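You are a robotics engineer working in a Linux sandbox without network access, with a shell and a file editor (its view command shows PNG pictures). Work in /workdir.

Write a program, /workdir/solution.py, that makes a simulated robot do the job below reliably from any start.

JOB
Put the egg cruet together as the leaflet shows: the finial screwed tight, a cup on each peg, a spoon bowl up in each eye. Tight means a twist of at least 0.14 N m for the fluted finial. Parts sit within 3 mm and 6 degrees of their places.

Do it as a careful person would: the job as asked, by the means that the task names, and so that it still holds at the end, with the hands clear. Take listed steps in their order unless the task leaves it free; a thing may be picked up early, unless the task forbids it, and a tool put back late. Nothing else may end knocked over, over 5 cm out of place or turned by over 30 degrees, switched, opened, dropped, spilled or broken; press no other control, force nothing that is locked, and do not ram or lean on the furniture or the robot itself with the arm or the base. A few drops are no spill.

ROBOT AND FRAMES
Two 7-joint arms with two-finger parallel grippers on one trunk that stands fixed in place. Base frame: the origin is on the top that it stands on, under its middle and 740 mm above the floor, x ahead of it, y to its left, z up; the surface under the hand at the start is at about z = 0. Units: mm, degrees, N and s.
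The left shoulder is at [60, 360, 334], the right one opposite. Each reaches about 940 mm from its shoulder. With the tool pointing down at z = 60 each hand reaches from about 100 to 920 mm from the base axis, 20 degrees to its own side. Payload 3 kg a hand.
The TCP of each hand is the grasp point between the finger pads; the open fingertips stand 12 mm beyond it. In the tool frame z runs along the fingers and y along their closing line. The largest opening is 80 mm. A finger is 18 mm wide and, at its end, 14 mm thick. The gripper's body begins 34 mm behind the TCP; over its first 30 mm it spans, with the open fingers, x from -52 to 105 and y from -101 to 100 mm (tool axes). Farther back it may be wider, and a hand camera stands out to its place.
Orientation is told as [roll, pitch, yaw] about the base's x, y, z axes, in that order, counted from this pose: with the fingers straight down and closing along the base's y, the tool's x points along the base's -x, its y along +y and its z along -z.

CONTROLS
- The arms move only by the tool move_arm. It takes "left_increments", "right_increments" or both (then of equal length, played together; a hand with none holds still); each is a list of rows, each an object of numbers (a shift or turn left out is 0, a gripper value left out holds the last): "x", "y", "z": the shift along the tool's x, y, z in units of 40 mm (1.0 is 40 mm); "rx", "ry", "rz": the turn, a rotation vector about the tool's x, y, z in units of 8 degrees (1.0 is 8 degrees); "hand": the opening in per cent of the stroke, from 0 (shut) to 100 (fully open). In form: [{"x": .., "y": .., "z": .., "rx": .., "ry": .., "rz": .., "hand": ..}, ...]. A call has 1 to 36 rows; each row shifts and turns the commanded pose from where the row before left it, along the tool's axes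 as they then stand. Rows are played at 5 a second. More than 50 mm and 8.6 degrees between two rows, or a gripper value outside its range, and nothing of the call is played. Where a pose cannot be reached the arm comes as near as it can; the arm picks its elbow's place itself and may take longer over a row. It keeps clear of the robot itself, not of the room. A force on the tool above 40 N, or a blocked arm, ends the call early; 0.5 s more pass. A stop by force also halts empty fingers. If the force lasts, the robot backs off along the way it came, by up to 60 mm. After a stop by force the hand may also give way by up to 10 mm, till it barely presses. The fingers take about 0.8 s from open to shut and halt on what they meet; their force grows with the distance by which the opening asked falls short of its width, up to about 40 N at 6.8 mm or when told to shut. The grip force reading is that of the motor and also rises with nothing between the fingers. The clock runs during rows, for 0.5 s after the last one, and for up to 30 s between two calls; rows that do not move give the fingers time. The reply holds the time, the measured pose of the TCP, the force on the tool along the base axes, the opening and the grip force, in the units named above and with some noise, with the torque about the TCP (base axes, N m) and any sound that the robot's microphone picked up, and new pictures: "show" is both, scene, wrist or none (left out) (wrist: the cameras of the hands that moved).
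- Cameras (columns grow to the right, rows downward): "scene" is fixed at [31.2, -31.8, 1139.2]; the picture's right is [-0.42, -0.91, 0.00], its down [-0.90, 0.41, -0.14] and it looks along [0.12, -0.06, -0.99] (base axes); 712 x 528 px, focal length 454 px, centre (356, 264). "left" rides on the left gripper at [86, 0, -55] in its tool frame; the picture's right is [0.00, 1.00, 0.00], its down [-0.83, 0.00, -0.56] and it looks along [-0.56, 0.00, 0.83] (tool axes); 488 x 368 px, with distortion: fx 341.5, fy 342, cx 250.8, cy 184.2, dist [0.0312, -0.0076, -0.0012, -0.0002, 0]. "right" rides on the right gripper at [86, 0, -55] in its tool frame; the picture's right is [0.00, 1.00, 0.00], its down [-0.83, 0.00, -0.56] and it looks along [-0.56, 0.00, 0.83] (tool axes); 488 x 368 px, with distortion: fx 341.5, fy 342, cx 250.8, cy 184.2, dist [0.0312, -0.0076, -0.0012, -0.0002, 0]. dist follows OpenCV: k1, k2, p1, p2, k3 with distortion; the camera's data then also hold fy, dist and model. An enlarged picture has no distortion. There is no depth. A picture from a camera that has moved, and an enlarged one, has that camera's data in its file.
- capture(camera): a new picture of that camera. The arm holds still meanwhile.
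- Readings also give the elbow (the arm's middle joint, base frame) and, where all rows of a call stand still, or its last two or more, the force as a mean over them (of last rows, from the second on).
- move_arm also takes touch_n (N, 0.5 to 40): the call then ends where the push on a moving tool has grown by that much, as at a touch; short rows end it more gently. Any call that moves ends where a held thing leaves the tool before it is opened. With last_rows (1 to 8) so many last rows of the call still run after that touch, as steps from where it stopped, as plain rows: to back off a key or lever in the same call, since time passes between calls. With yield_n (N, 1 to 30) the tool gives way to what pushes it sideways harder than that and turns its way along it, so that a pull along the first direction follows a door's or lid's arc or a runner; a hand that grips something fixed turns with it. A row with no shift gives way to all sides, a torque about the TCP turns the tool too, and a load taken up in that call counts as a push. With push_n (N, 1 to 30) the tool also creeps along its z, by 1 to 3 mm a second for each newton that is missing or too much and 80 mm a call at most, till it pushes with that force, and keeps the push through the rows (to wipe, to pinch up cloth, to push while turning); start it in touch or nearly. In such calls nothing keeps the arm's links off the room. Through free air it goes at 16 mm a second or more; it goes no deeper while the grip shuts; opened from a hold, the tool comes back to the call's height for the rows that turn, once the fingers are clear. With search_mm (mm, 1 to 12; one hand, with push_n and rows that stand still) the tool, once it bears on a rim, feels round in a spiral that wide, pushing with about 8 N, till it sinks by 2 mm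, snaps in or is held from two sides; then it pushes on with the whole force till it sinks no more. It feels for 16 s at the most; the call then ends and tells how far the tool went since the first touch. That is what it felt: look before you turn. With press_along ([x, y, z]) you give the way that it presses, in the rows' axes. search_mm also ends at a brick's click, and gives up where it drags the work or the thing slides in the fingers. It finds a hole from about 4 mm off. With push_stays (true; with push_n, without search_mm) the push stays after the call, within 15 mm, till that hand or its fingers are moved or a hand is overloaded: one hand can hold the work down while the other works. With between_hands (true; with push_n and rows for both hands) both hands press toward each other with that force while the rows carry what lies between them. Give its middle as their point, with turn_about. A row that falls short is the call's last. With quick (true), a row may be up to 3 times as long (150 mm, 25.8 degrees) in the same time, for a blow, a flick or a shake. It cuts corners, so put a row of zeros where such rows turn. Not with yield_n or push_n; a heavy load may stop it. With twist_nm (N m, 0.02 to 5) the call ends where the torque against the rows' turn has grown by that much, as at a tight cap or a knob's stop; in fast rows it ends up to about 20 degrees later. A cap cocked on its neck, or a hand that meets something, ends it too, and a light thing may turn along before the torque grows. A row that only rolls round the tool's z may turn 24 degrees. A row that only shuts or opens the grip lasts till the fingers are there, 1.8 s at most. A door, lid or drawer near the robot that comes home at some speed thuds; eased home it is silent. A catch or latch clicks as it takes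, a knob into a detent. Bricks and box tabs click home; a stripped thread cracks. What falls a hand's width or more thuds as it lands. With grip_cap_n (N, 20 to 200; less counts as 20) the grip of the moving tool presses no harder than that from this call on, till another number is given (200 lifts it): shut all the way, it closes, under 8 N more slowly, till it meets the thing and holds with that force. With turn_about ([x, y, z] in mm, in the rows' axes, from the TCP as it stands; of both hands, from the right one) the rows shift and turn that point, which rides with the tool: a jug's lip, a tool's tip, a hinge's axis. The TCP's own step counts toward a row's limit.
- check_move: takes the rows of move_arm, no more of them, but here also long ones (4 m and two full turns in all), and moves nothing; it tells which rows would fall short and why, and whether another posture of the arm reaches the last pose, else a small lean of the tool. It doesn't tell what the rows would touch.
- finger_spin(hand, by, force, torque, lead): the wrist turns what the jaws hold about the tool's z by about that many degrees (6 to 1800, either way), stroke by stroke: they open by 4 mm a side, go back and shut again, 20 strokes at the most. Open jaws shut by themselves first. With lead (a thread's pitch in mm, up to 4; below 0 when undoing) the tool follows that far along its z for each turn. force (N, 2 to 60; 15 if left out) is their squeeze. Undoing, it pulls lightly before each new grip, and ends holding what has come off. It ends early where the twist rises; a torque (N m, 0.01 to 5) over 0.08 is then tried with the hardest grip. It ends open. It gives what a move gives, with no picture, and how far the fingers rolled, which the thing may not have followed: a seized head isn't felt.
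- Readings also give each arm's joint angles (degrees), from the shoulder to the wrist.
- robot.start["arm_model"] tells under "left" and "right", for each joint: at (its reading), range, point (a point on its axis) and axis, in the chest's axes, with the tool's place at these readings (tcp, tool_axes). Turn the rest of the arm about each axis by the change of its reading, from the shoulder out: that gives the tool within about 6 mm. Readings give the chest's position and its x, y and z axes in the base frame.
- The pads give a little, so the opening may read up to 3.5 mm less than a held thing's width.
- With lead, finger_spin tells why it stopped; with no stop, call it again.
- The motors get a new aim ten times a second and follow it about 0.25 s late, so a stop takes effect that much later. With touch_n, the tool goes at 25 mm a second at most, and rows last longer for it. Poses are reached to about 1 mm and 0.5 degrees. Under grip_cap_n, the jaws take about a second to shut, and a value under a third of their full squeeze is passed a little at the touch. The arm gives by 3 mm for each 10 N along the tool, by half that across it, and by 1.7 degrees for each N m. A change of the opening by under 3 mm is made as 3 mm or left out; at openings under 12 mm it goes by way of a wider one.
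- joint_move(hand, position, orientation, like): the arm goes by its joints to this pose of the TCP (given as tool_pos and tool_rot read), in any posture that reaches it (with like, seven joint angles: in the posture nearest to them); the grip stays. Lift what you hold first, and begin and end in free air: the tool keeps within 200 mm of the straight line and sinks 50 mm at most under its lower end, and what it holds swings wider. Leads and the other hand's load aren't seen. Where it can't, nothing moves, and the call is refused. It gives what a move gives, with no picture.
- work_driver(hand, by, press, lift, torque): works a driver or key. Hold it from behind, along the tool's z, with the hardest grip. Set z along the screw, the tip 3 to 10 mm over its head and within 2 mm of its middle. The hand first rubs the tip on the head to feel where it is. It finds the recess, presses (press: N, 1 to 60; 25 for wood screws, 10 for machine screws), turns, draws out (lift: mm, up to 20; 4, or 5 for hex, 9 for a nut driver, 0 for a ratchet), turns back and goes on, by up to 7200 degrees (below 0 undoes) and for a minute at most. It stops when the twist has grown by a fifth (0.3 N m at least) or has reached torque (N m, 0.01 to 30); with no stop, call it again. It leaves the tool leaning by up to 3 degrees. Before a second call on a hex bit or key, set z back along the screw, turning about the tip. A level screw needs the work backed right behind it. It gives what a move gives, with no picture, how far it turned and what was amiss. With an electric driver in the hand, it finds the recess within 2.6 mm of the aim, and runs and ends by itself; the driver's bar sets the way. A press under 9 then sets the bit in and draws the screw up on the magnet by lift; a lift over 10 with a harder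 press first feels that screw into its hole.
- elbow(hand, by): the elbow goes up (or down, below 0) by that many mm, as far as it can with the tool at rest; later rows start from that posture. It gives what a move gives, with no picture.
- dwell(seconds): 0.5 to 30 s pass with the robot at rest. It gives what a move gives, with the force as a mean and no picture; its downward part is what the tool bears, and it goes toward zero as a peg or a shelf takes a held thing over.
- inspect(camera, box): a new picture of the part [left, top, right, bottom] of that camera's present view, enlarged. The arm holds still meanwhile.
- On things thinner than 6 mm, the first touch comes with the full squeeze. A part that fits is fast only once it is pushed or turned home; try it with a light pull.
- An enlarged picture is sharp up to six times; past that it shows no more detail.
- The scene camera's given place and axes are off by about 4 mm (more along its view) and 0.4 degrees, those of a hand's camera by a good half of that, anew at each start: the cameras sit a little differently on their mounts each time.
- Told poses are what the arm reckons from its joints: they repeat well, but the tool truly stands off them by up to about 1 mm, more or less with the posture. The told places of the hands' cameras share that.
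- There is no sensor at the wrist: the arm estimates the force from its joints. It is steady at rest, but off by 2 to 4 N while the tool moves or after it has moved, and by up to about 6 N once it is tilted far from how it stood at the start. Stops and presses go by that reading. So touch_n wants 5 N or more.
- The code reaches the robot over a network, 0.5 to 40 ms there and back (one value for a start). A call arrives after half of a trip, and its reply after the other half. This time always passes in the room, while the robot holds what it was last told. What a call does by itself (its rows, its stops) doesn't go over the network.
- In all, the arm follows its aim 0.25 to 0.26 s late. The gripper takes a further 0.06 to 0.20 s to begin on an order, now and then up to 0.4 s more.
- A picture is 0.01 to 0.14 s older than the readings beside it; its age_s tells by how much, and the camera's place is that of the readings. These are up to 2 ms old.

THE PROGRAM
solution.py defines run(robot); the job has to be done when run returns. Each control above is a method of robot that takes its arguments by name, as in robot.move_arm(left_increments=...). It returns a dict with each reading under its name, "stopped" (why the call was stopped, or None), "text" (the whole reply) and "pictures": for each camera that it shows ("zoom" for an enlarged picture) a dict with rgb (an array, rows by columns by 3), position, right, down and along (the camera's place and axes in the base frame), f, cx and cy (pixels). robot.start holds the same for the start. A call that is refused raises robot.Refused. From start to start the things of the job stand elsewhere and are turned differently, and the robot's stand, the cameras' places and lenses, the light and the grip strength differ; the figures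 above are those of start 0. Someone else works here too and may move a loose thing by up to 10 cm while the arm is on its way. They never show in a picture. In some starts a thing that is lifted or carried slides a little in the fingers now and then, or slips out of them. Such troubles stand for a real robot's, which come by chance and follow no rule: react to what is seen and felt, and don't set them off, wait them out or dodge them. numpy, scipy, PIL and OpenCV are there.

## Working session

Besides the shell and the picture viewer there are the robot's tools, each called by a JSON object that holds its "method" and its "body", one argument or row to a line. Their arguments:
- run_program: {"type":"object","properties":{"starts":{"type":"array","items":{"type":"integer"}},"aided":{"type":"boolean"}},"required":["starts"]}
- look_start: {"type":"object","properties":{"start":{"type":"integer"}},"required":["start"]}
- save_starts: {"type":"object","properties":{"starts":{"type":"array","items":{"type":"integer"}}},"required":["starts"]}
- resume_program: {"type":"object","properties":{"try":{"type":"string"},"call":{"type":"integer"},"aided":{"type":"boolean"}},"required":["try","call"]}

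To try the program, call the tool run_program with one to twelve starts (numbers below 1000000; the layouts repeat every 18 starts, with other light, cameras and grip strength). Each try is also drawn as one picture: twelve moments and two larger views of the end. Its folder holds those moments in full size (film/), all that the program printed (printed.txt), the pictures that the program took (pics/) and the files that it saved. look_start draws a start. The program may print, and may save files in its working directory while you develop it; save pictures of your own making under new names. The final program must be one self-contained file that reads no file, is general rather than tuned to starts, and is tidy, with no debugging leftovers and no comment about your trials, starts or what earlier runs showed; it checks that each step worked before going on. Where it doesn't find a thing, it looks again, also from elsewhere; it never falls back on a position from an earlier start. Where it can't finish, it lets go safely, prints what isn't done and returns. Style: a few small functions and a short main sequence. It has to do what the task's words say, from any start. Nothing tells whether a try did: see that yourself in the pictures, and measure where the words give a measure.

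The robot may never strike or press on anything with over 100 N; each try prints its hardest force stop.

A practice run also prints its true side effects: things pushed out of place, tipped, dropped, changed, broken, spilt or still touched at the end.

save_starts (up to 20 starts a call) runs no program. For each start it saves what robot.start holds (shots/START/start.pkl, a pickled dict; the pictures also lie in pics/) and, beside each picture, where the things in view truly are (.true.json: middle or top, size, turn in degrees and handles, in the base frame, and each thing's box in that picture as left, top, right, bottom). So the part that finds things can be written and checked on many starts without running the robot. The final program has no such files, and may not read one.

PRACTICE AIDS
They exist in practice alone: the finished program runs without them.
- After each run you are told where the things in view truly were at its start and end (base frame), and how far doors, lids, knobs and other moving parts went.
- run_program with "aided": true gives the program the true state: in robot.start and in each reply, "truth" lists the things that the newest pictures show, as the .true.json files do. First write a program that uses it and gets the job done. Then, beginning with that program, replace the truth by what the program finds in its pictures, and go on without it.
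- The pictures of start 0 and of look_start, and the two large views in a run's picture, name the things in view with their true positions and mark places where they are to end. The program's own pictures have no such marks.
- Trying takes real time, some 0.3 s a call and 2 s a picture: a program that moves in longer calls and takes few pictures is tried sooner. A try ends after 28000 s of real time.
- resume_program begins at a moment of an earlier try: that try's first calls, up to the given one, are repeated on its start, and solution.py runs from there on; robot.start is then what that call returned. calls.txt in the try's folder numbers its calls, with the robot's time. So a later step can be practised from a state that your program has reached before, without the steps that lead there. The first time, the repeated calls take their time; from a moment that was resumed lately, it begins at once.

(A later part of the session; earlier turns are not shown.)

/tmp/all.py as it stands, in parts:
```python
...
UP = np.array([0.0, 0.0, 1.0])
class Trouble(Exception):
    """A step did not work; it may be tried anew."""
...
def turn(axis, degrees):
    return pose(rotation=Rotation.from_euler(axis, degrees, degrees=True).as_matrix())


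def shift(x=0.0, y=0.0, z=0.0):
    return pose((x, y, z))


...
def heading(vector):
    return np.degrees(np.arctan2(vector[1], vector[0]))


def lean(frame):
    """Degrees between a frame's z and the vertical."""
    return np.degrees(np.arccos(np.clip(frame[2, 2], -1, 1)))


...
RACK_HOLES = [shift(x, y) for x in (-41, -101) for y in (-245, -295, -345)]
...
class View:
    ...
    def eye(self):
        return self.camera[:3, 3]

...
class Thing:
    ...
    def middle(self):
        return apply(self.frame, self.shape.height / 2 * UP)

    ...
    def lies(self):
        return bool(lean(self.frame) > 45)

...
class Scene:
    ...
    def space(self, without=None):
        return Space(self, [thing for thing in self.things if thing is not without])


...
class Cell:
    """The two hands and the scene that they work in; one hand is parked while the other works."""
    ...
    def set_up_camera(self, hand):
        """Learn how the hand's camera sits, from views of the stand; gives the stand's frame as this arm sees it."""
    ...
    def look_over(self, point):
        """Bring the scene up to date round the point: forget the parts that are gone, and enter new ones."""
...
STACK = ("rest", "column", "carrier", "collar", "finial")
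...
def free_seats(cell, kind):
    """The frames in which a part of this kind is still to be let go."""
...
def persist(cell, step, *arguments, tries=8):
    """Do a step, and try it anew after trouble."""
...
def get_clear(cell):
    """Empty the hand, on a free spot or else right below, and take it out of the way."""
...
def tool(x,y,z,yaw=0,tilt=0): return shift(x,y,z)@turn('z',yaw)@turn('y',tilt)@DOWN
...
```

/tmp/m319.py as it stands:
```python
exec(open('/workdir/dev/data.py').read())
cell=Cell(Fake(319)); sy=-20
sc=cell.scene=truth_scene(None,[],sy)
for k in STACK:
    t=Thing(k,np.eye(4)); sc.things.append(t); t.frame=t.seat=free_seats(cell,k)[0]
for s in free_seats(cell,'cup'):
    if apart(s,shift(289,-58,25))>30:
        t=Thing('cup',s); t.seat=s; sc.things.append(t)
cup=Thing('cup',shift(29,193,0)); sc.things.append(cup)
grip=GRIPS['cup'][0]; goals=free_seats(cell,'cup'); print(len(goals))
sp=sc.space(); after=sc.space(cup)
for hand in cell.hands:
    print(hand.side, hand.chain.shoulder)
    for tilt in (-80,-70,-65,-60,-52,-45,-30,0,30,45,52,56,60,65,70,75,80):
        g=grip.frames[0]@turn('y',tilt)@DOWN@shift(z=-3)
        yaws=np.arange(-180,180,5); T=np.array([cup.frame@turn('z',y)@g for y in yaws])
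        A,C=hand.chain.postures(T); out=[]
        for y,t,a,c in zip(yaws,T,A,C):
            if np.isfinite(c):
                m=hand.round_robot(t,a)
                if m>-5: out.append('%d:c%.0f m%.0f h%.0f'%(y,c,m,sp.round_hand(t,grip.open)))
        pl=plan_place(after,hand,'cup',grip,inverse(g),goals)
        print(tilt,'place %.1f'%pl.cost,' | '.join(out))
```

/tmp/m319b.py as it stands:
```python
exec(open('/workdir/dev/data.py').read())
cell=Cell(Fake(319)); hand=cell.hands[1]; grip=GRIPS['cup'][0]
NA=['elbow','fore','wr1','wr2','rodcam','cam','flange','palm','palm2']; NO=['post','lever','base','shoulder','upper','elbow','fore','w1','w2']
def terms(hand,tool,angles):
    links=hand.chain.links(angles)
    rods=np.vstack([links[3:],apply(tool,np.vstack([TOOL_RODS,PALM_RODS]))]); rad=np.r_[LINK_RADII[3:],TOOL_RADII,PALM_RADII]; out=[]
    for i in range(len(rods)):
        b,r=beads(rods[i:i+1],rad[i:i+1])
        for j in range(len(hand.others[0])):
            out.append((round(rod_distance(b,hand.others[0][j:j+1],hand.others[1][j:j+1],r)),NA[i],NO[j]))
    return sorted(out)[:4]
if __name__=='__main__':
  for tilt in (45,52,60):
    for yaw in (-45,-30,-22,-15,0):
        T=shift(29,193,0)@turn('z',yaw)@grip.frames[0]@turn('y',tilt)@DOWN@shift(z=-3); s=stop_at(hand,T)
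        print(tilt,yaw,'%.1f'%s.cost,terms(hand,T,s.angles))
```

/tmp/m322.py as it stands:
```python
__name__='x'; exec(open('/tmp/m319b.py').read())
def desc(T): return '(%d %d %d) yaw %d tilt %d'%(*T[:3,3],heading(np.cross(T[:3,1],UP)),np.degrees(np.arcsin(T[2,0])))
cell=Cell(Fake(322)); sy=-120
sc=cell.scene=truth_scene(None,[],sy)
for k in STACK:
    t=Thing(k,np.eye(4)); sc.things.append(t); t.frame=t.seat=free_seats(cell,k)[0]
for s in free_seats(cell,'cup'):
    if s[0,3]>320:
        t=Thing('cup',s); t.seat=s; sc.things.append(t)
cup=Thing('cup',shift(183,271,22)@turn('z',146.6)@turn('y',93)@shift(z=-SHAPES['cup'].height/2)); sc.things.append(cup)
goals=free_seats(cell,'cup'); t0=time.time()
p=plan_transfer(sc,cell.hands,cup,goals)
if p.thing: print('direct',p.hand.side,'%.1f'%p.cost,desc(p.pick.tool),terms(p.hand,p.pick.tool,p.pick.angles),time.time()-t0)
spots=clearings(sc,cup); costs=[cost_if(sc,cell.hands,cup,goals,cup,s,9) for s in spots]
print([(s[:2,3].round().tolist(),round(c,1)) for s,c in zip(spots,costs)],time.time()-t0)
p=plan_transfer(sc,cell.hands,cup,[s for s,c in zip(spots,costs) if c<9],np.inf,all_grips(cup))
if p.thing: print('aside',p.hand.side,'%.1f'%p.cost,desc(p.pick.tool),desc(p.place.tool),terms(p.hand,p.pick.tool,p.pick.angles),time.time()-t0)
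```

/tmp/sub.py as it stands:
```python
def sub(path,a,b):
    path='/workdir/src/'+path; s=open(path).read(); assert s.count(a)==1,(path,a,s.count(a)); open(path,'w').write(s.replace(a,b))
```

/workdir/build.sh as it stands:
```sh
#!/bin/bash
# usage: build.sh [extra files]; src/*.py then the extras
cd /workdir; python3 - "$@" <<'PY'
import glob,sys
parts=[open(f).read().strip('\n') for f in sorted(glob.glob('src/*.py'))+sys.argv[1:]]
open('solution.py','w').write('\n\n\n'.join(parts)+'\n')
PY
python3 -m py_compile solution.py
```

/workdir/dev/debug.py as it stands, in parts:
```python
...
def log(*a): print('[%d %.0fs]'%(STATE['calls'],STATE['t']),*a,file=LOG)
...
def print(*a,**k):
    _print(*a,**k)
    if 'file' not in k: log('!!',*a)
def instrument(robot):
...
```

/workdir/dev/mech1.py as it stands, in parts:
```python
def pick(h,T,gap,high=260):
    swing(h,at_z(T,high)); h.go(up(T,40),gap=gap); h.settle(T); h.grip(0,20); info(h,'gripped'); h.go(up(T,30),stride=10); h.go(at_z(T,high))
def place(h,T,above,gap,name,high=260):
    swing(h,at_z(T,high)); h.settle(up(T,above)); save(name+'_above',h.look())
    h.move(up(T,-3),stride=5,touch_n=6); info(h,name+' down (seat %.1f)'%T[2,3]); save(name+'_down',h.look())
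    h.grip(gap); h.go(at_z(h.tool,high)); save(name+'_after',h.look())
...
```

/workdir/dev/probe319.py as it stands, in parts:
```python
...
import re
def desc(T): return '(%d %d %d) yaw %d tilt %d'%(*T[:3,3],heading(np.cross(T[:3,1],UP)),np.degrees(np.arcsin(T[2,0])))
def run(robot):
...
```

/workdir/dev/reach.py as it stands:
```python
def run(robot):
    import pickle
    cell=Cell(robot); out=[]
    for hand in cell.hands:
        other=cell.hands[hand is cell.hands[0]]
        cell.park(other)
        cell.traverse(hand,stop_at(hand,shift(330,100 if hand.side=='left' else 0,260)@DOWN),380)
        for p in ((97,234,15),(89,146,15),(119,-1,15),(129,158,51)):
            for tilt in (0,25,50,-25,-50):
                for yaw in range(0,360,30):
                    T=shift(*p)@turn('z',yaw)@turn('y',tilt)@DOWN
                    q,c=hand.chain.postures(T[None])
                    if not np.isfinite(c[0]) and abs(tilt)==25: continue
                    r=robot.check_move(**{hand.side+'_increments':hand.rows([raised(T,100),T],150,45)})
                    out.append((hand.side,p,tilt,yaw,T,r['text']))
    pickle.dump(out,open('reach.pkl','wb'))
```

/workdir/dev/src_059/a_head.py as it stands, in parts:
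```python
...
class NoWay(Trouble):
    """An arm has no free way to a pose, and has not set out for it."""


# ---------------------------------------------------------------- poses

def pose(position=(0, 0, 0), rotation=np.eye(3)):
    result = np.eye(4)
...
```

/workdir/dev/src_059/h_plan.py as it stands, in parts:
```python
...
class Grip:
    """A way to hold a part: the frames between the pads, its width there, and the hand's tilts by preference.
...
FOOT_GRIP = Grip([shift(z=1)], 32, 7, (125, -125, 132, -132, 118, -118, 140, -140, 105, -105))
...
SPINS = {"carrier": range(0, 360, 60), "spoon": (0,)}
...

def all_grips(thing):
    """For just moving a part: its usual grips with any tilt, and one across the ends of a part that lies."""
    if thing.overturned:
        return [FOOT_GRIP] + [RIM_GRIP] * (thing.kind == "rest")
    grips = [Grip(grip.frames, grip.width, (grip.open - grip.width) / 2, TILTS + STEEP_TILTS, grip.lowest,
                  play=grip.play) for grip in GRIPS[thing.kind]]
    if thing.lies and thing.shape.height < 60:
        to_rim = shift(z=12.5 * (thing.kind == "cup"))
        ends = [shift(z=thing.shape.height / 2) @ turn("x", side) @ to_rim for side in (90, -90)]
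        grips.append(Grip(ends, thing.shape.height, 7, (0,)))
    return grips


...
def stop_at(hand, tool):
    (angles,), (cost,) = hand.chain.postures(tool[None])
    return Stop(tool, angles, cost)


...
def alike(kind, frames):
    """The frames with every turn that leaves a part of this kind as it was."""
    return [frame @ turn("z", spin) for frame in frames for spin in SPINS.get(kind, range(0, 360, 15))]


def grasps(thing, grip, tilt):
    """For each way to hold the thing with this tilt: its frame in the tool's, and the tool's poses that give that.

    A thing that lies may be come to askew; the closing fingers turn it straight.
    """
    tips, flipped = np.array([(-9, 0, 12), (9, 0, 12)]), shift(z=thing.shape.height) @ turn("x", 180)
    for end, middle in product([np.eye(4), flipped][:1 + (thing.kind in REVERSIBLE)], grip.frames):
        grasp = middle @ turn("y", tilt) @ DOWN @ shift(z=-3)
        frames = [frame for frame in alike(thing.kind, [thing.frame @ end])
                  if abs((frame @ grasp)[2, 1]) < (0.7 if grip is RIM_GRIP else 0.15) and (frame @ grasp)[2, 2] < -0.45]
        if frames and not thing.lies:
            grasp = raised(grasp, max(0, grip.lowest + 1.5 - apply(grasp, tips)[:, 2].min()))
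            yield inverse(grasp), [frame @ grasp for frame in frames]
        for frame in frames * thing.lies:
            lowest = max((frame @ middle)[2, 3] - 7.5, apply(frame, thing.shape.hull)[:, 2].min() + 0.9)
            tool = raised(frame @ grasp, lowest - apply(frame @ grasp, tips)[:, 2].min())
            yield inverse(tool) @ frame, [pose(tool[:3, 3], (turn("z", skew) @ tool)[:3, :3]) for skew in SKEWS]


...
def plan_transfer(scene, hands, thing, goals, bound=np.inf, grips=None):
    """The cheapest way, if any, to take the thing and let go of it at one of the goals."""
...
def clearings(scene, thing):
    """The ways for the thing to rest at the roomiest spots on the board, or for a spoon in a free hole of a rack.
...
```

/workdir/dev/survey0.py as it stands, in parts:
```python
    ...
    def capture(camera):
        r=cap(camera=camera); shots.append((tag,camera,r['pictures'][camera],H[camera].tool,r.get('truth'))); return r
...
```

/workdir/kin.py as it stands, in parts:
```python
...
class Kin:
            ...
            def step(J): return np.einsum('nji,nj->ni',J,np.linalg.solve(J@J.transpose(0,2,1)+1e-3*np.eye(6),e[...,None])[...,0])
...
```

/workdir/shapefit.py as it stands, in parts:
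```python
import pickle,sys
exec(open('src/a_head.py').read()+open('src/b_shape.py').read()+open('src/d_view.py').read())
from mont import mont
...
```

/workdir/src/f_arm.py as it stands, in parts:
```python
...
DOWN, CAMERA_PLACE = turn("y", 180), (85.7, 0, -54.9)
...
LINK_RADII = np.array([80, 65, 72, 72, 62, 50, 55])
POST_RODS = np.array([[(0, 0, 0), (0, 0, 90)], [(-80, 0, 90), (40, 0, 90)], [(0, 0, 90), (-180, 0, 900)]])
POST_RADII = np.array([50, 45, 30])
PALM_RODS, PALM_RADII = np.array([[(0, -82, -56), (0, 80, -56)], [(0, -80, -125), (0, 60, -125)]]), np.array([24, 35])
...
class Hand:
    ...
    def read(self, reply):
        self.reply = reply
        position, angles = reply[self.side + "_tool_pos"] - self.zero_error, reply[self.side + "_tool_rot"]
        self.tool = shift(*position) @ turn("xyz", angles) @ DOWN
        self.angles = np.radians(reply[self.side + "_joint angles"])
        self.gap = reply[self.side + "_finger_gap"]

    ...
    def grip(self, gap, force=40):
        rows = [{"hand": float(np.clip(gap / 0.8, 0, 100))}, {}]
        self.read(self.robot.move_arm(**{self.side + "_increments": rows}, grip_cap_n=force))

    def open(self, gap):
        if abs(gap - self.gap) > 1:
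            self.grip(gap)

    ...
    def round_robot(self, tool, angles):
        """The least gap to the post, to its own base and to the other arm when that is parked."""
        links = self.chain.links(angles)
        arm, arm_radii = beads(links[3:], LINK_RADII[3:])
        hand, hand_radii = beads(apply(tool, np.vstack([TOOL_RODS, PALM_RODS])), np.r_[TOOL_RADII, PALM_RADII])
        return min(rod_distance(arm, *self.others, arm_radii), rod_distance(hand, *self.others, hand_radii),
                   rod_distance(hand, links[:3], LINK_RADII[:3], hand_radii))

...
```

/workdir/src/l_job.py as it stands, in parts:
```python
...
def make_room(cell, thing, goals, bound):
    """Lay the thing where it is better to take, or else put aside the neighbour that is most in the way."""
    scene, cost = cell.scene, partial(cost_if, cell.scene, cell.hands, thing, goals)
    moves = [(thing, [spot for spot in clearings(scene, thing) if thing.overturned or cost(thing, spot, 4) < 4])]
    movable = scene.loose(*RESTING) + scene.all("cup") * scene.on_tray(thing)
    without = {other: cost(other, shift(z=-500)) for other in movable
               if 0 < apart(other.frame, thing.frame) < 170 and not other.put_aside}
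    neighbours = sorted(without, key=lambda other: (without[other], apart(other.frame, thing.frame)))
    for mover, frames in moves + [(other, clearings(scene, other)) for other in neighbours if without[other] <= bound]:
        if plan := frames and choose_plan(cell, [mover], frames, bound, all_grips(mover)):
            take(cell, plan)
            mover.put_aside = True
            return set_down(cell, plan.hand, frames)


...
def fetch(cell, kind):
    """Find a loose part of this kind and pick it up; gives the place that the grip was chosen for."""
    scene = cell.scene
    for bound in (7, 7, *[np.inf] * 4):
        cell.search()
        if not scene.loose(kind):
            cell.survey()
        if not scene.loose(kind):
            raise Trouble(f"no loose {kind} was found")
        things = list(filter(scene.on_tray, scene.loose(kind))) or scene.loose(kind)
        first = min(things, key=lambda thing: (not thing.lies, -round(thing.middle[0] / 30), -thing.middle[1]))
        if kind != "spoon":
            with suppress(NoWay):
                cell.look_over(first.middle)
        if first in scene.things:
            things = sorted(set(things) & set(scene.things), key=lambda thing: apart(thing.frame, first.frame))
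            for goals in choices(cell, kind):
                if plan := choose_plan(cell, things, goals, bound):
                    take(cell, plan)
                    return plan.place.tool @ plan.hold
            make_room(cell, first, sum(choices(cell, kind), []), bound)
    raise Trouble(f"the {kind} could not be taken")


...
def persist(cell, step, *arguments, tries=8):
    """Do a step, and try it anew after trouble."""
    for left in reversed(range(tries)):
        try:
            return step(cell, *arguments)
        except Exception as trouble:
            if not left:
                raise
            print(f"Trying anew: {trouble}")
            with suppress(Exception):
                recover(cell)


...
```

View /workdir/v/m.png

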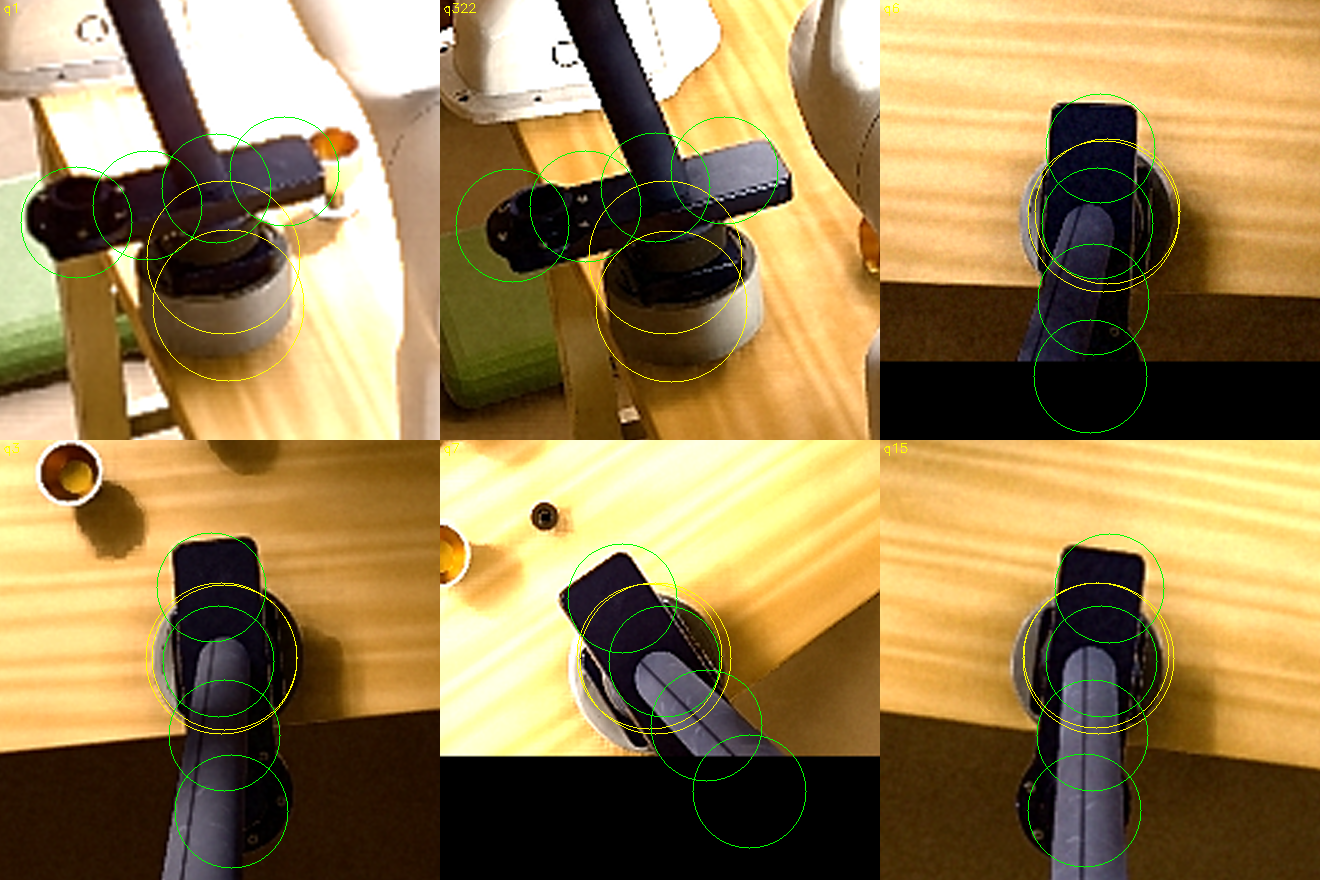

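```bash
cd /workdir; cat dev/sub.py; python3 - <<'E'
exec(open('dev/sub.py').read())
P='' if 'src' in open('dev/sub.py').read() else 'src/'
sub(P+'f_arm.py',"POST_RODS = np.array([[(0, 0, 0), (0, 0, 90)], [(-80, 0, 90), (40, 0, 90)], [(0, 0, 90), (-180, 0, 900)]])\nPOST_RADII = np.array([50, 45, 30])",
"POST_RODS = np.array([[(0, 0, 0), (0, 0, 45)], [(-90, 0, 92), (50, 0, 92)], [(0, 0, 90), (-180, 0, 900)]])\nPOST_RADII = np.array([54, 36, 25])")
sub(P+'h_plan.py','''def all_grips(thing):
    """For just moving a part: its usual grips with any tilt, and one across the ends of a part that lies."""
''','''def all_grips(thing, last_resort):
    """For just moving a part: its usual grips with any tilt; if it lies, also across its ends or by a cup's foot."""
''')
sub(P+'h_plan.py','''        grips.append(Grip(ends, thing.shape.height, 7, (0,)))
''','''        grips += [Grip(ends, thing.shape.height, 7, (0,))] + [FOOT_GRIP] * (last_resort and thing.kind == "cup")
''')
sub(P+'l_job.py',"all_grips(mover))","all_grips(mover, bound == np.inf))")
sub(P+'l_job.py','''    raise Trouble(f"the {kind} could not be taken")''','''    for hand in cell.hands:
        hand.refused.clear()
    raise Trouble(f"the {kind} could not be taken")''')
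E
cat > /tmp/m319c.py <<'E'
__name__='x'; exec(open('/tmp/m319b.py').read()); NO=['mount','lever','pole']+NO[2:]
for tilt in (38,45,52,60):
    for yaw in (-45,-37.5,-30,-22.5):
        T=shift(29,193,0)@turn('z',yaw)@grip.frames[0]@turn('y',tilt)@DOWN@shift(z=-3); s=stop_at(hand,T)
        print(tilt,yaw,'%.1f'%s.cost,terms(hand,T,s.angles)[:3])
E
python3 /tmp/m319c.py &
python3 - <<'E'
s=open('/tmp/m322.py').read()
s=s[:s.index("p=plan_transfer(sc,cell.hands,cup,goals)")]+'''
spots=clearings(sc,cup); spots=[spots[i] for i in (0,1,6,8,9,10,13,14,16,17,18,19,20,21,22)]
for _ in range(5):
    p=plan_transfer(sc,cell.hands,cup,spots,np.inf,all_grips(cup,True))
    print('aside',p.hand.side,'w',p.grip.width,'%.1f'%p.cost,desc(p.pick.tool),desc(p.place.tool),'lean %.0f'%lean(p.place.tool@p.hold),'m %.0f'%p.hand.round_robot(p.pick.tool,p.pick.angles),round(time.time()-t0))
    p.hand.refused.append(p.pick.tool)
'''
open('/tmp/m322b.py','w').write(s)
E
python3 /tmp/m322b.py; wait
```

```text
def sub(path,a,b):
    path='/workdir/src/'+path; s=open(path).read(); assert s.count(a)==1,(path,a,s.count(a)); open(path,'w').write(s.replace(a,b))
def cut(path,a,b,new):
    """replace from the start of a up to (not including) b; b=None: to the end"""
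    path='/workdir/src/'+path; s=open(path).read(); assert s.count(a)==1,(path,a,s.count(a)); i=s.index(a); j=len(s) if b is None else s.index(b,i+1)
    open(path,'w').write(s[:i]+new+s[j:])
38 -45 0.9 [(-9, 'wr1', 'pole'), (19, 'fore', 'pole'), (28, 'palm2', 'lever')]
38 -37.5 0.8 [(11, 'wr1', 'pole'), (28, 'fore', 'pole'), (29, 'palm2', 'lever')]
38 -30 0.6 [(19, 'palm', 'base'), (31, 'wr1', 'shoulder'), (32, 'palm2', 'lever')]
38 -22.5 0.5 [(8, 'palm', 'base'), (26, 'wr1', 'shoulder'), (37, 'palm2', 'lever')]
45 -45 1.1 [(-3, 'wr1', 'pole'), (16, 'palm2', 'lever'), (26, 'palm2', 'pole')]
45 -37.5 0.9 [(17, 'palm2', 'lever'), (17, 'wr1', 'pole'), (35, 'palm', 'base')]
45 -30 0.7 [(22, 'palm2', 'lever'), (23, 'palm', 'base'), (31, 'wr1', 'shoulder')]
45 -22.5 0.6 [(12, 'palm', 'base'), (24, 'wr1', 'shoulder'), (31, 'palm2', 'lever')]
52 -45 1.2 [(3, 'palm2', 'lever'), (5, 'wr1', 'pole'), (23, 'palm2', 'pole')]
52 -37.5 1.0 [(7, 'palm2', 'lever'), (26, 'wr1', 'pole'), (31, 'palm', 'mount')]
52 -30 0.8 [(15, 'palm2', 'lever'), (27, 'palm', 'base'), (32, 'palm', 'mount')]
52 -22.5 0.7 [(15, 'palm', 'base'), (26, 'palm2', 'lever'), (34, 'wr1', 'shoulder')]
60 -45 1.3 [(-9, 'palm2', 'lever'), (14, 'palm2', 'mount'), (16, 'wr1', 'pole')]
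60 -37.5 1.0 [(-3, 'palm2', 'lever'), (26, 'palm', 'mount'), (26, 'palm2', 'mount')]
60 -30 0.9 [(9, 'palm2', 'lever'), (29, 'palm', 'mount'), (30, 'palm', 'base')]
60 -22.5 0.7 [(18, 'palm', 'base'), (23, 'palm2', 'lever'), (35, 'palm', 'mount')]
aside right w 32 1.6 (205 256 29) yaw 146 tilt -12 (348 243 31) yaw -120 tilt -22 lean 83 m 31 2
aside right w 32 2.4 (206 255 30) yaw -33 tilt 39 (429 194 32) yaw -60 tilt 49 lean 83 m 53 5
aside left w 32 2.7 (206 255 30) yaw -33 tilt 46 (429 245 31) yaw 59 tilt 56 lean 83 m 69 7
aside left w 32 9.9 (206 255 30) yaw -33 tilt 39 (443 220 32) yaw 0 tilt 49 lean 83 m 53 9
aside right w 32 10.5 (206 255 30) yaw -33 tilt 32 (429 195 32) yaw -60 tilt 42 lean 83 m 39 11
```

```bash
cd /workdir; python3 - <<'E'
exec(open('dev/sub.py').read())
sub('h_plan.py','''    A thing that lies may be come to askew; the closing fingers turn it straight.
    """
''','''    A thing that lies may be come to askew; the closing fingers turn it straight.
    A round thing that stands close to the robot is tried from twice as many sides.
    """
    cramped = bool(thing.middle[0] < 130) and not thing.lies and thing.kind not in SPINS
    sides = [thing.frame, thing.frame @ turn("z", 7.5)][:1 + cramped]
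''')
sub('h_plan.py',"alike(thing.kind, [thing.frame @ end])","alike(thing.kind, sides @ end)")
import glob,re,collections
near=collections.defaultdict(set)
for f in glob.glob('runs/0[45]*_start*/log.txt'):
    n=int(f.split('start')[1].split('/')[0].split('_')[0])
    if f[5:8] not in ('040','042','049','051'): continue
    for k,x,y,c in re.findall(r'choose_plan (\w+) \[\s*(-?\d+)\.\s+(-?\d+)\..*?cost ([\d.]+)',open(f).read()):
        if int(x)<200: near[n%18].add((k,round(int(x),-1),round(int(y),-1),round(float(c))))
for k in sorted(near): print(k,sorted(near[k]))
E
cat > dev/resume322.py <<'E'
# ---- dev only: resume 322 with four cups seated, two lying
def run(robot):
    np.set_printoptions(suppress=True,linewidth=200); instrument(robot)
    for side in ('left','right'):
        if side not in robot.start.get('pictures',{}):
            robot.start.setdefault('pictures',{})[side]=robot.capture(camera=side)['pictures'][side]
    cell=Cell(robot); sc=cell.scene; sy=-120
    sc.things+=[Thing('board',shift(355,sy,9)),Thing('stand',shift(355,sy,9)),Thing('leaflet',shift(531,sy,0))]
    sc.things+=[Thing('spoon',shift(355,sy,9)@h) for h in RACK_HOLES]
    for h in cell.hands:
        with suppress(Trouble): cell.set_up_camera(h)
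    for k in STACK:
        t=Thing(k,np.eye(4)); sc.things.append(t); t.frame=t.seat=free_seats(cell,k)[0]
    for s in free_seats(cell,'cup'):
        if s[0,3]>320:
            t=Thing('cup',s); t.seat=s; sc.things.append(t)
    sc.strayed={'cup'}; cell.surveys=2
    for p in ((155,0,0),(183,271,0)): cell.look_over(np.array(p,float))
    try:
        for _ in range(2): persist(cell,put_in_place,'cup',tries=3)
    except Trouble as e: print('FAILED',e)
    get_clear(cell)
E
./build.sh dev/debug.py dev/resume322.py
```

```text
0 [('collar', 100, 230, 7), ('collar', 100, 230, 11), ('collar', 100, 240, 7), ('cup', 130, 160, 1), ('cup', 130, 160, 2)]
1 [('collar', 90, 140, 2), ('collar', 90, 150, 3), ('cup', 110, 70, 0), ('cup', 110, 80, 1)]
2 [('cup', 110, 30, 4)]
3 [('collar', 190, 240, 6), ('cup', 130, 90, 3), ('cup', 130, 100, 1), ('cup', 130, 100, 3), ('cup', 170, 0, 0), ('cup', 180, 0, 0)]
4 [('cup', 120, 240, 4)]
5 [('collar', 160, 240, 4)]
7 [('collar', 120, 0, 4), ('cup', 140, 80, 0)]
8 [('cup', 160, 140, 1)]
10 [('cup', 170, 210, 7)]
12 [('collar', 200, 260, 5), ('collar', 200, 260, 6), ('cup', 100, 80, 5)]
13 [('cup', 30, 190, 15), ('cup', 30, 190, 29), ('cup', 170, 90, 0), ('cup', 170, 100, 0)]
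14 [('collar', 180, 230, 4), ('collar', 190, 230, 4), ('cup', 160, 170, 3)]
15 [('collar', 120, 210, 2), ('collar', 120, 210, 3)]
16 [('collar', 100, 140, 2), ('collar', 100, 150, 2), ('cup', 150, -10, 6), ('cup', 150, 0, 6), ('cup', 160, 0, 6)]
```

{"method": "resume_program", "body": {
  "try": "060_start322",
  "call": 565,
  "aided": true
}}

```text
start 322: the program ran to its end; ended at 1613 s after 198 calls; force stops 0; side effects: none; picture: runs/064_start322/film.png
truly, at the start (base frame, mm): spoon rest middle [450.0, 40.0, 24.0], turned -90.0 degrees; cream column middle [502.0, -253.0, 29.0], turned -71.0 degrees; spoon carrier middle [433.0, -321.0, 17.0], turned -180.0 degrees; plated egg cup middle [155.0, -4.0, 19.0], turned 87.0 degrees; egg spoon middle [254.0, -365.0, 65.0], turned -90.0 degrees; egg spoon middle [254.0, -415.0, 65.0], turned -90.0 degrees; plated egg cup middle [395.0, 182.0, 36.0], turned -179.0 degrees; egg spoon middle [254.0, -465.0, 65.0], turned -90.0 degrees; egg spoon middle [314.0, -366.0, 65.0], turned -90.0 degrees; plated egg cup middle [479.0, 210.0, 36.0], turned -84.0 degrees; egg spoon middle [314.0, -415.0, 65.0], turned -90.0 degrees; plated egg cup middle [451.0, 331.0, 19.0], turned 174.0 degrees; egg spoon middle [314.0, -465.0, 65.0], turned -90.0 degrees; fluted finial middle [501.0, -32.0, 22.0], turned 144.0 degrees; cruet leaflet middle [630.0, -120.0, 133.0], turned -90.0 degrees; cruet stand middle [355.0, -120.0, 73.0], turned -90.0 degrees
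truly, at the end (base frame, mm): spoon rest middle [355.0, -121.0, 40.0], turned -75.0 degrees; cream column middle [356.0, -120.0, 75.0], turned 156.0 degrees; spoon carrier middle [356.0, -120.0, 103.0], turned -90.0 degrees; black collar middle [356.0, -120.0, 118.0], turned -13.0 degrees; plated egg cup middle [289.0, -158.0, 52.0], turned -156.0 degrees; egg spoon middle [254.0, -365.0, 65.0], turned -90.0 degrees; plated egg cup middle [290.0, -81.0, 52.0], turned 102.0 degrees; egg spoon middle [254.0, -415.0, 65.0], turned -90.0 degrees; plated egg cup middle [355.0, -196.0, 52.0], turned 151.0 degrees; egg spoon middle [254.0, -465.0, 65.0], turned -90.0 degrees; plated egg cup middle [421.0, -83.0, 52.0], turned -18.0 degrees; egg spoon middle [314.0, -366.0, 65.0], turned -90.0 degrees; plated egg cup middle [420.0, -158.0, 52.0], turned -98.0 degrees; egg spoon middle [314.0, -415.0, 65.0], turned -90.0 degrees; plated egg cup middle [356.0, -45.0, 52.0], turned -96.0 degrees; egg spoon middle [314.0, -465.0, 65.0], turned -90.0 degrees
```

```bash
cd /workdir; cut -c1-200 runs/064_start322/log.txt
```

```text
[22 1226s] calibrate [ 0.6 -0.5  0.4 -0.1  0.1  0. ] (354.9 -119.2 9.0) ln 0.0 cpu 4
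[40 1264s] calibrate [ 0.8 -0.4 -1.  -0.3  0.  -0. ] (354.1 -120.5 9.0) ln 0.0 cpu 4
[46 1275s] identify [179.  -6.] -> ('cup', [153.8, -5.1, 19.4], 84) cpu 8
[48 1275s] identify [156. 250.] -> ('cup', [182.1, 268.4, 24.7], 95) cpu 8
[57 1310s] choose_plan none cpu 1
[57 1310s] choose_plan none cpu 1
[57 1310s] make_room done cpu 15
[61 1330s] choose_plan none cpu 1
[61 1330s] choose_plan none cpu 1
[61 1330s] make_room done cpu 15
[66 1349s] choose_plan none cpu 2
[71 1376s] choose_plan cup [182. 270.  25.] right cost 1.1 | (204 254 34) yaw -35 tilt 37 -> (309 165 32) yaw 59 tilt 48 cpu 2
[73 1378s]   sees cup d [ 0.8 -0.3 -0.5  0.  -0.7  0. ] share 0.68 shown 1.00 ev 95 (203.6 255.6 26.0) ln 93.9
[81 1390s] take gap 31.0 cpu 0
[86 1398s]   usual d [-0.7  0.1  0.7 -0.2 -0.7  0.1] share 0.66 ev 83
[86 1398s]   see_held cup d [-0.8  0.3  0.9 -0.2 -0.9 -0. ] share 0.71 shown 0.92 ev 96 (307.3 162.5 44.9) ln 83.9
[93 1409s] make_room done cpu 19
[102 1424s] choose_plan cup [295. 140.  28.] right cost 1.0 | (283 120 38) yaw 59 tilt -22 -> (286 -76 76) yaw 119 tilt 60 cpu 1
[104 1426s]   sees cup d [-0.   0.6 -1.   0.   1.3  0.3] share 0.74 shown 1.00 ev 161 (308.8 163.1 24.7) ln 84.3
[112 1438s] take gap 42.9 cpu 0
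[117 1446s]   usual d [-0.1  0.1  0.1 -0.1 -0.3  0. ] share 0.58 ev 48
[117 1446s]   see_held cup d [ 0.3  0.3 -0.2 -0.3 -0.5 -0.1] share 0.66 shown 0.63 ev 64 (289.0 -82.6 57.1) ln 0.6
[121 1452s]   * move_arm row 6 (right hand): changed by as much as was asked;   [287.1, -76.1, 75.3] F [4.1, 0.0, 0.3] gap 42.9
[121 1452s] lower True dz -0.3 cpu 0
[125 1456s]   seen_in_seat cup d [ 0.1  0.8  0.2 -0.1 -0.3 -0. ] share 0.72 shown 0.87 ev 105 (289.3 -82.8 25.7) ln 0.3
[129 1465s] choose_plan none cpu 1
[139 1517s] choose_plan cup [154.  -5.  19.] left cost 4.3 | (133 -5 28) yaw -178 tilt -21 -> (406 201 37) yaw -121 tilt -21 cpu 2
[141 1518s]   sees cup d [-1.9 -0.9 -0.7  0.   0.1 -0.3] share 0.71 shown 0.87 ev 106 (182.6 -3.6 15.8) ln 83.9
[149 1530s] take gap 42.7 cpu 0
[154 1536s]   usual d [ 0.3  0.1  0.6  0.  -0.9  0.2] share 0.82 ev 107
[154 1536s]   see_held cup d [ 0.3  0.4  0.8 -0.4 -0.8 -0.2] share 0.86 shown 0.75 ev 117 (427.5 242.5 44.3) ln 82.2
[160 1545s] make_room done cpu 37
[166 1555s] approach refused left (398 202 37) yaw 60 tilt -23 cpu 1
[171 1568s] choose_plan cup [410. 222.  28.] left cost 3.9 | (397 200 37) yaw -119 tilt 53 -> (284 -154 77) yaw -29 tilt -29 cpu 5
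[173 1570s]   sees cup d [-0.2  0.7 -0.3 -0.   0.1  0.1] share 0.81 shown 1.00 ev 156 (424.0 245.1 25.1) ln 83.6
[180 1581s] take gap 42.9 cpu 0
[185 1588s]   usual d [-0.9  0.   0.4 -0.   0.2 -0. ] share 0.60 ev 76
[185 1588s]   see_held cup d [-0.9  0.6  0.4  0.4  0.1 -0.7] share 0.73 shown 0.91 ev 114 (291.0 -157.8 56.2) ln 0.7
[189 1595s] lower True dz -0.9 cpu 0
[193 1600s]   seen_in_seat cup d [-1.8 -0.2 -1.  -0.1 -0.1  0.2] share 0.77 shown 1.00 ev 175 (288.4 -156.8 24.5) ln 0.1
```

```bash
cd /workdir; for f in $(grep -l "could not be taken" runs/0[3-6]*/printed.txt); do echo $f $(grep -c "could not be taken" $f) $(grep -c "Giving up" $f); done; python3 - <<'E'
exec(open('dev/sub.py').read())
if 'NoGrasp' not in open('src/a_head.py').read():
    sub('a_head.py','''    """An arm has no free way to a pose, and has not set out for it."""
''','''    """An arm has no free way to a pose, and has not set out for it."""


class NoGrasp(Trouble):
    """Every way to take a part has been tried."""
''')
    sub('l_job.py','raise Trouble(f"the {kind} could not be taken")','raise NoGrasp(f"the {kind} could not be taken")')
    sub('l_job.py','''    for left in reversed(range(tries)):
        try:
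            return step(cell, *arguments)
        except Exception as trouble:
            if not left:
''','''    while True:
        try:
            return step(cell, *arguments)
        except Exception as trouble:
            tries -= 2 if isinstance(trouble, NoGrasp) else 1
            if tries <= 0:
''')
E
./build.sh; awk 'length>120' solution.py; diff dev/solution_059.py solution.py; python3 -m pyflakes solution.py 2>/dev/null | head
```

```text
runs/041_start150/printed.txt 8 1
runs/041_start153/printed.txt 5 1
runs/042_start157/printed.txt 7 1
runs/045_start183/printed.txt 8 1
runs/045_start185/printed.txt 6 1
runs/052_start237/printed.txt 7 1
runs/060_start319/printed.txt 7 1
runs/060_start322/printed.txt 7 1
26a27,30
> class NoGrasp(Trouble):
>     """Every way to take a part has been tried."""
> 
> 
487c491,492
< POST_RODS, POST_RADII = np.array([[(0, 0, 0), (0, 0, 700)], [(0, 0, 90), (40, 0, 90)]]), np.array([50, 45])
---
> POST_RODS = np.array([[(0, 0, 0), (0, 0, 45)], [(-90, 0, 92), (50, 0, 92)], [(0, 0, 90), (-180, 0, 900)]])
> POST_RADII = np.array([54, 36, 25])
842,843c847,848
< def all_grips(thing):
<     """For just moving a part: its usual grips with any tilt, and one across the ends of a part that lies."""
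---
> def all_grips(thing, last_resort):
>     """For just moving a part: its usual grips with any tilt; if it lies, also across its ends or by a cup's foot."""
851c856
<         grips.append(Grip(ends, thing.shape.height, 7, (0,)))
---
>         grips += [Grip(ends, thing.shape.height, 7, (0,))] + [FOOT_GRIP] * (last_resort and thing.kind == "cup")
909a915
>     A round thing that stands close to the robot is tried from twice as many sides.
910a917,918
>     cramped = bool(thing.middle[0] < 130) and not thing.lies and thing.kind not in SPINS
>     sides = [thing.frame, thing.frame @ turn("z", 7.5)][:1 + cramped]
914c922
<         frames = [frame for frame in alike(thing.kind, [thing.frame @ end])
---
>         frames = [frame for frame in alike(thing.kind, sides @ end)
1570c1578
<         if plan := frames and choose_plan(cell, [mover], frames, bound, all_grips(mover)):
---
>         if plan := frames and choose_plan(cell, [mover], frames, bound, all_grips(mover, bound == np.inf)):
1604c1612,1614
<     raise Trouble(f"the {kind} could not be taken")
---
>     for hand in cell.hands:
>         hand.refused.clear()
>     raise NoGrasp(f"the {kind} could not be taken")
1694c1704
<     for left in reversed(range(tries)):
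---
>     while True:
1698c1708,1709
<             if not left:
---
>             tries -= 2 if isinstance(trouble, NoGrasp) else 1
>             if tries <= 0:
```

```bash
cd /workdir; cat > /tmp/m319d.py <<'E'
s=open('/tmp/m319.py').read(); exec(s[:s.index("sp=sc.space()")])
def desc(T): return '(%d %d %d) yaw %d tilt %d'%(*T[:3,3],heading(np.cross(T[:3,1],UP)),np.degrees(np.arcsin(T[2,0])))
t0=time.time()
for i in range(22):
    p=plan_transfer(sc,cell.hands,cup,goals)
    if not p.thing or time.time()-t0>75: break
    print(i,p.hand.side,'%.1f'%p.cost,desc(p.pick.tool),'m %.0f'%p.hand.round_robot(p.pick.tool,p.pick.angles),round(time.time()-t0),flush=True)
    p.hand.refused.append(p.pick.tool)
E
timeout 100 python3 /tmp/m319d.py
```

```text
1
0 right 5.9 (30 191 51) yaw -30 tilt 45 m 22 5
1 left 6.1 (27 191 51) yaw -135 tilt 45 m 23 10
2 left 6.9 (26 192 50) yaw -172 tilt 59 m 27 15
3 left 6.9 (29 190 51) yaw -75 tilt 45 m 20 20
4 left 9.2 (31 192 50) yaw -22 tilt 59 m 18 26
5 right 10.2 (29 191 51) yaw -52 tilt 29 m 14 31
6 right 10.4 (28 191 51) yaw -127 tilt 29 m 8 37
7 right 11.7 (29 193 52) yaw 75 tilt 0 m 13 42
8 right 13.2 (31 192 50) yaw -22 tilt 59 m 18 48
9 left 13.9 (26 192 50) yaw -165 tilt 52 m 22 53
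10 left 14.0 (30 191 51) yaw -59 tilt 45 m 16 58
11 left 16.6 (31 191 50) yaw -30 tilt 52 m 15 64
12 left 17.4 (27 191 51) yaw -142 tilt 45 m 21 69
```

```bash
cd /workdir; python3 - <<'E'
exec(open('dev/sub.py').read())
sub('h_plan.py','''    A round thing that stands close to the robot is tried from twice as many sides.
    """
    cramped = bool(thing.middle[0] < 130) and not thing.lies and thing.kind not in SPINS
    sides = [thing.frame, thing.frame @ turn("z", 7.5)][:1 + cramped]
''','''    """
''')
sub('h_plan.py',"alike(thing.kind, sides @ end)","alike(thing.kind, [thing.frame @ end])")
sub('f_arm.py',"POST_RODS = np.array([[(0, 0, 0), (0, 0, 45)], [(-90, 0, 92), (50, 0, 92)], [(0, 0, 90), (-180, 0, 900)]])\nPOST_RADII = np.array([54, 36, 25])",
"""POST_RODS = np.array([[(0, 0, 0), (0, 0, 45)], [(-90, 0, 92), (50, 0, 92)], [(0, 0, 90), (-180, 0, 900)],
                      [(0, 0, 90), (0, 0, 700)]])  # its foot, its bar, its leaning pole, and room over the foot
POST_RADII = np.array([54, 36, 25, 42])""")
E
./build.sh; awk 'length>120' solution.py; timeout 80 python3 /tmp/m319d.py & 
cat > /tmp/m319e.py <<'E'
__name__='x'; exec(open('/tmp/m319b.py').read())
for dx,dy in ((0,0),(-2.5,0),(2.5,0),(0,-2.5),(0,2.5),(-2,-2)):
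    T=shift(29+dx,193+dy,-1)@turn('z',-30)@grip.frames[0]@turn('y',60)@DOWN@shift(z=-3); print('margin',dx,dy,'%.1f'%hand.round_robot(T,stop_at(hand,T).angles))
E
python3 /tmp/m319e.py; wait
```

```text
margin 0 0 8.3
margin -2.5 0 7.2
margin 2.5 0 9.4
margin 0 -2.5 6.2
margin 0 2.5 10.5
margin -2 -2 5.7
1
0 left 8.9 (26 192 50) yaw -165 tilt 52 m 19 3
1 left 10.6 (31 191 50) yaw -30 tilt 52 m 15 6
2 right 13.5 (31 191 50) yaw -30 tilt 59 m 9 9
3 left 17.2 (26 192 50) yaw -165 tilt 59 m 25 13
4 right 18.6 (31 192 50) yaw -15 tilt 59 m 6 16
5 left 22.0 (31 192 50) yaw -15 tilt 59 m 6 19
6 left 23.1 (26 193 50) yaw 180 tilt 59 m 14 23
7 left 26.0 (31 191 50) yaw 150 tilt -52 m 23 26
8 left 33.1 (26 192 50) yaw 15 tilt -52 m 19 29
9 left 33.6 (31 191 50) yaw -30 tilt 59 m 9 32
```

```bash
cd /workdir; cp solution.py dev/solution_065.py; rm -rf dev/src_065; cp -r src dev/src_065; grep -c "dev only" solution.py
```

```text
0
```

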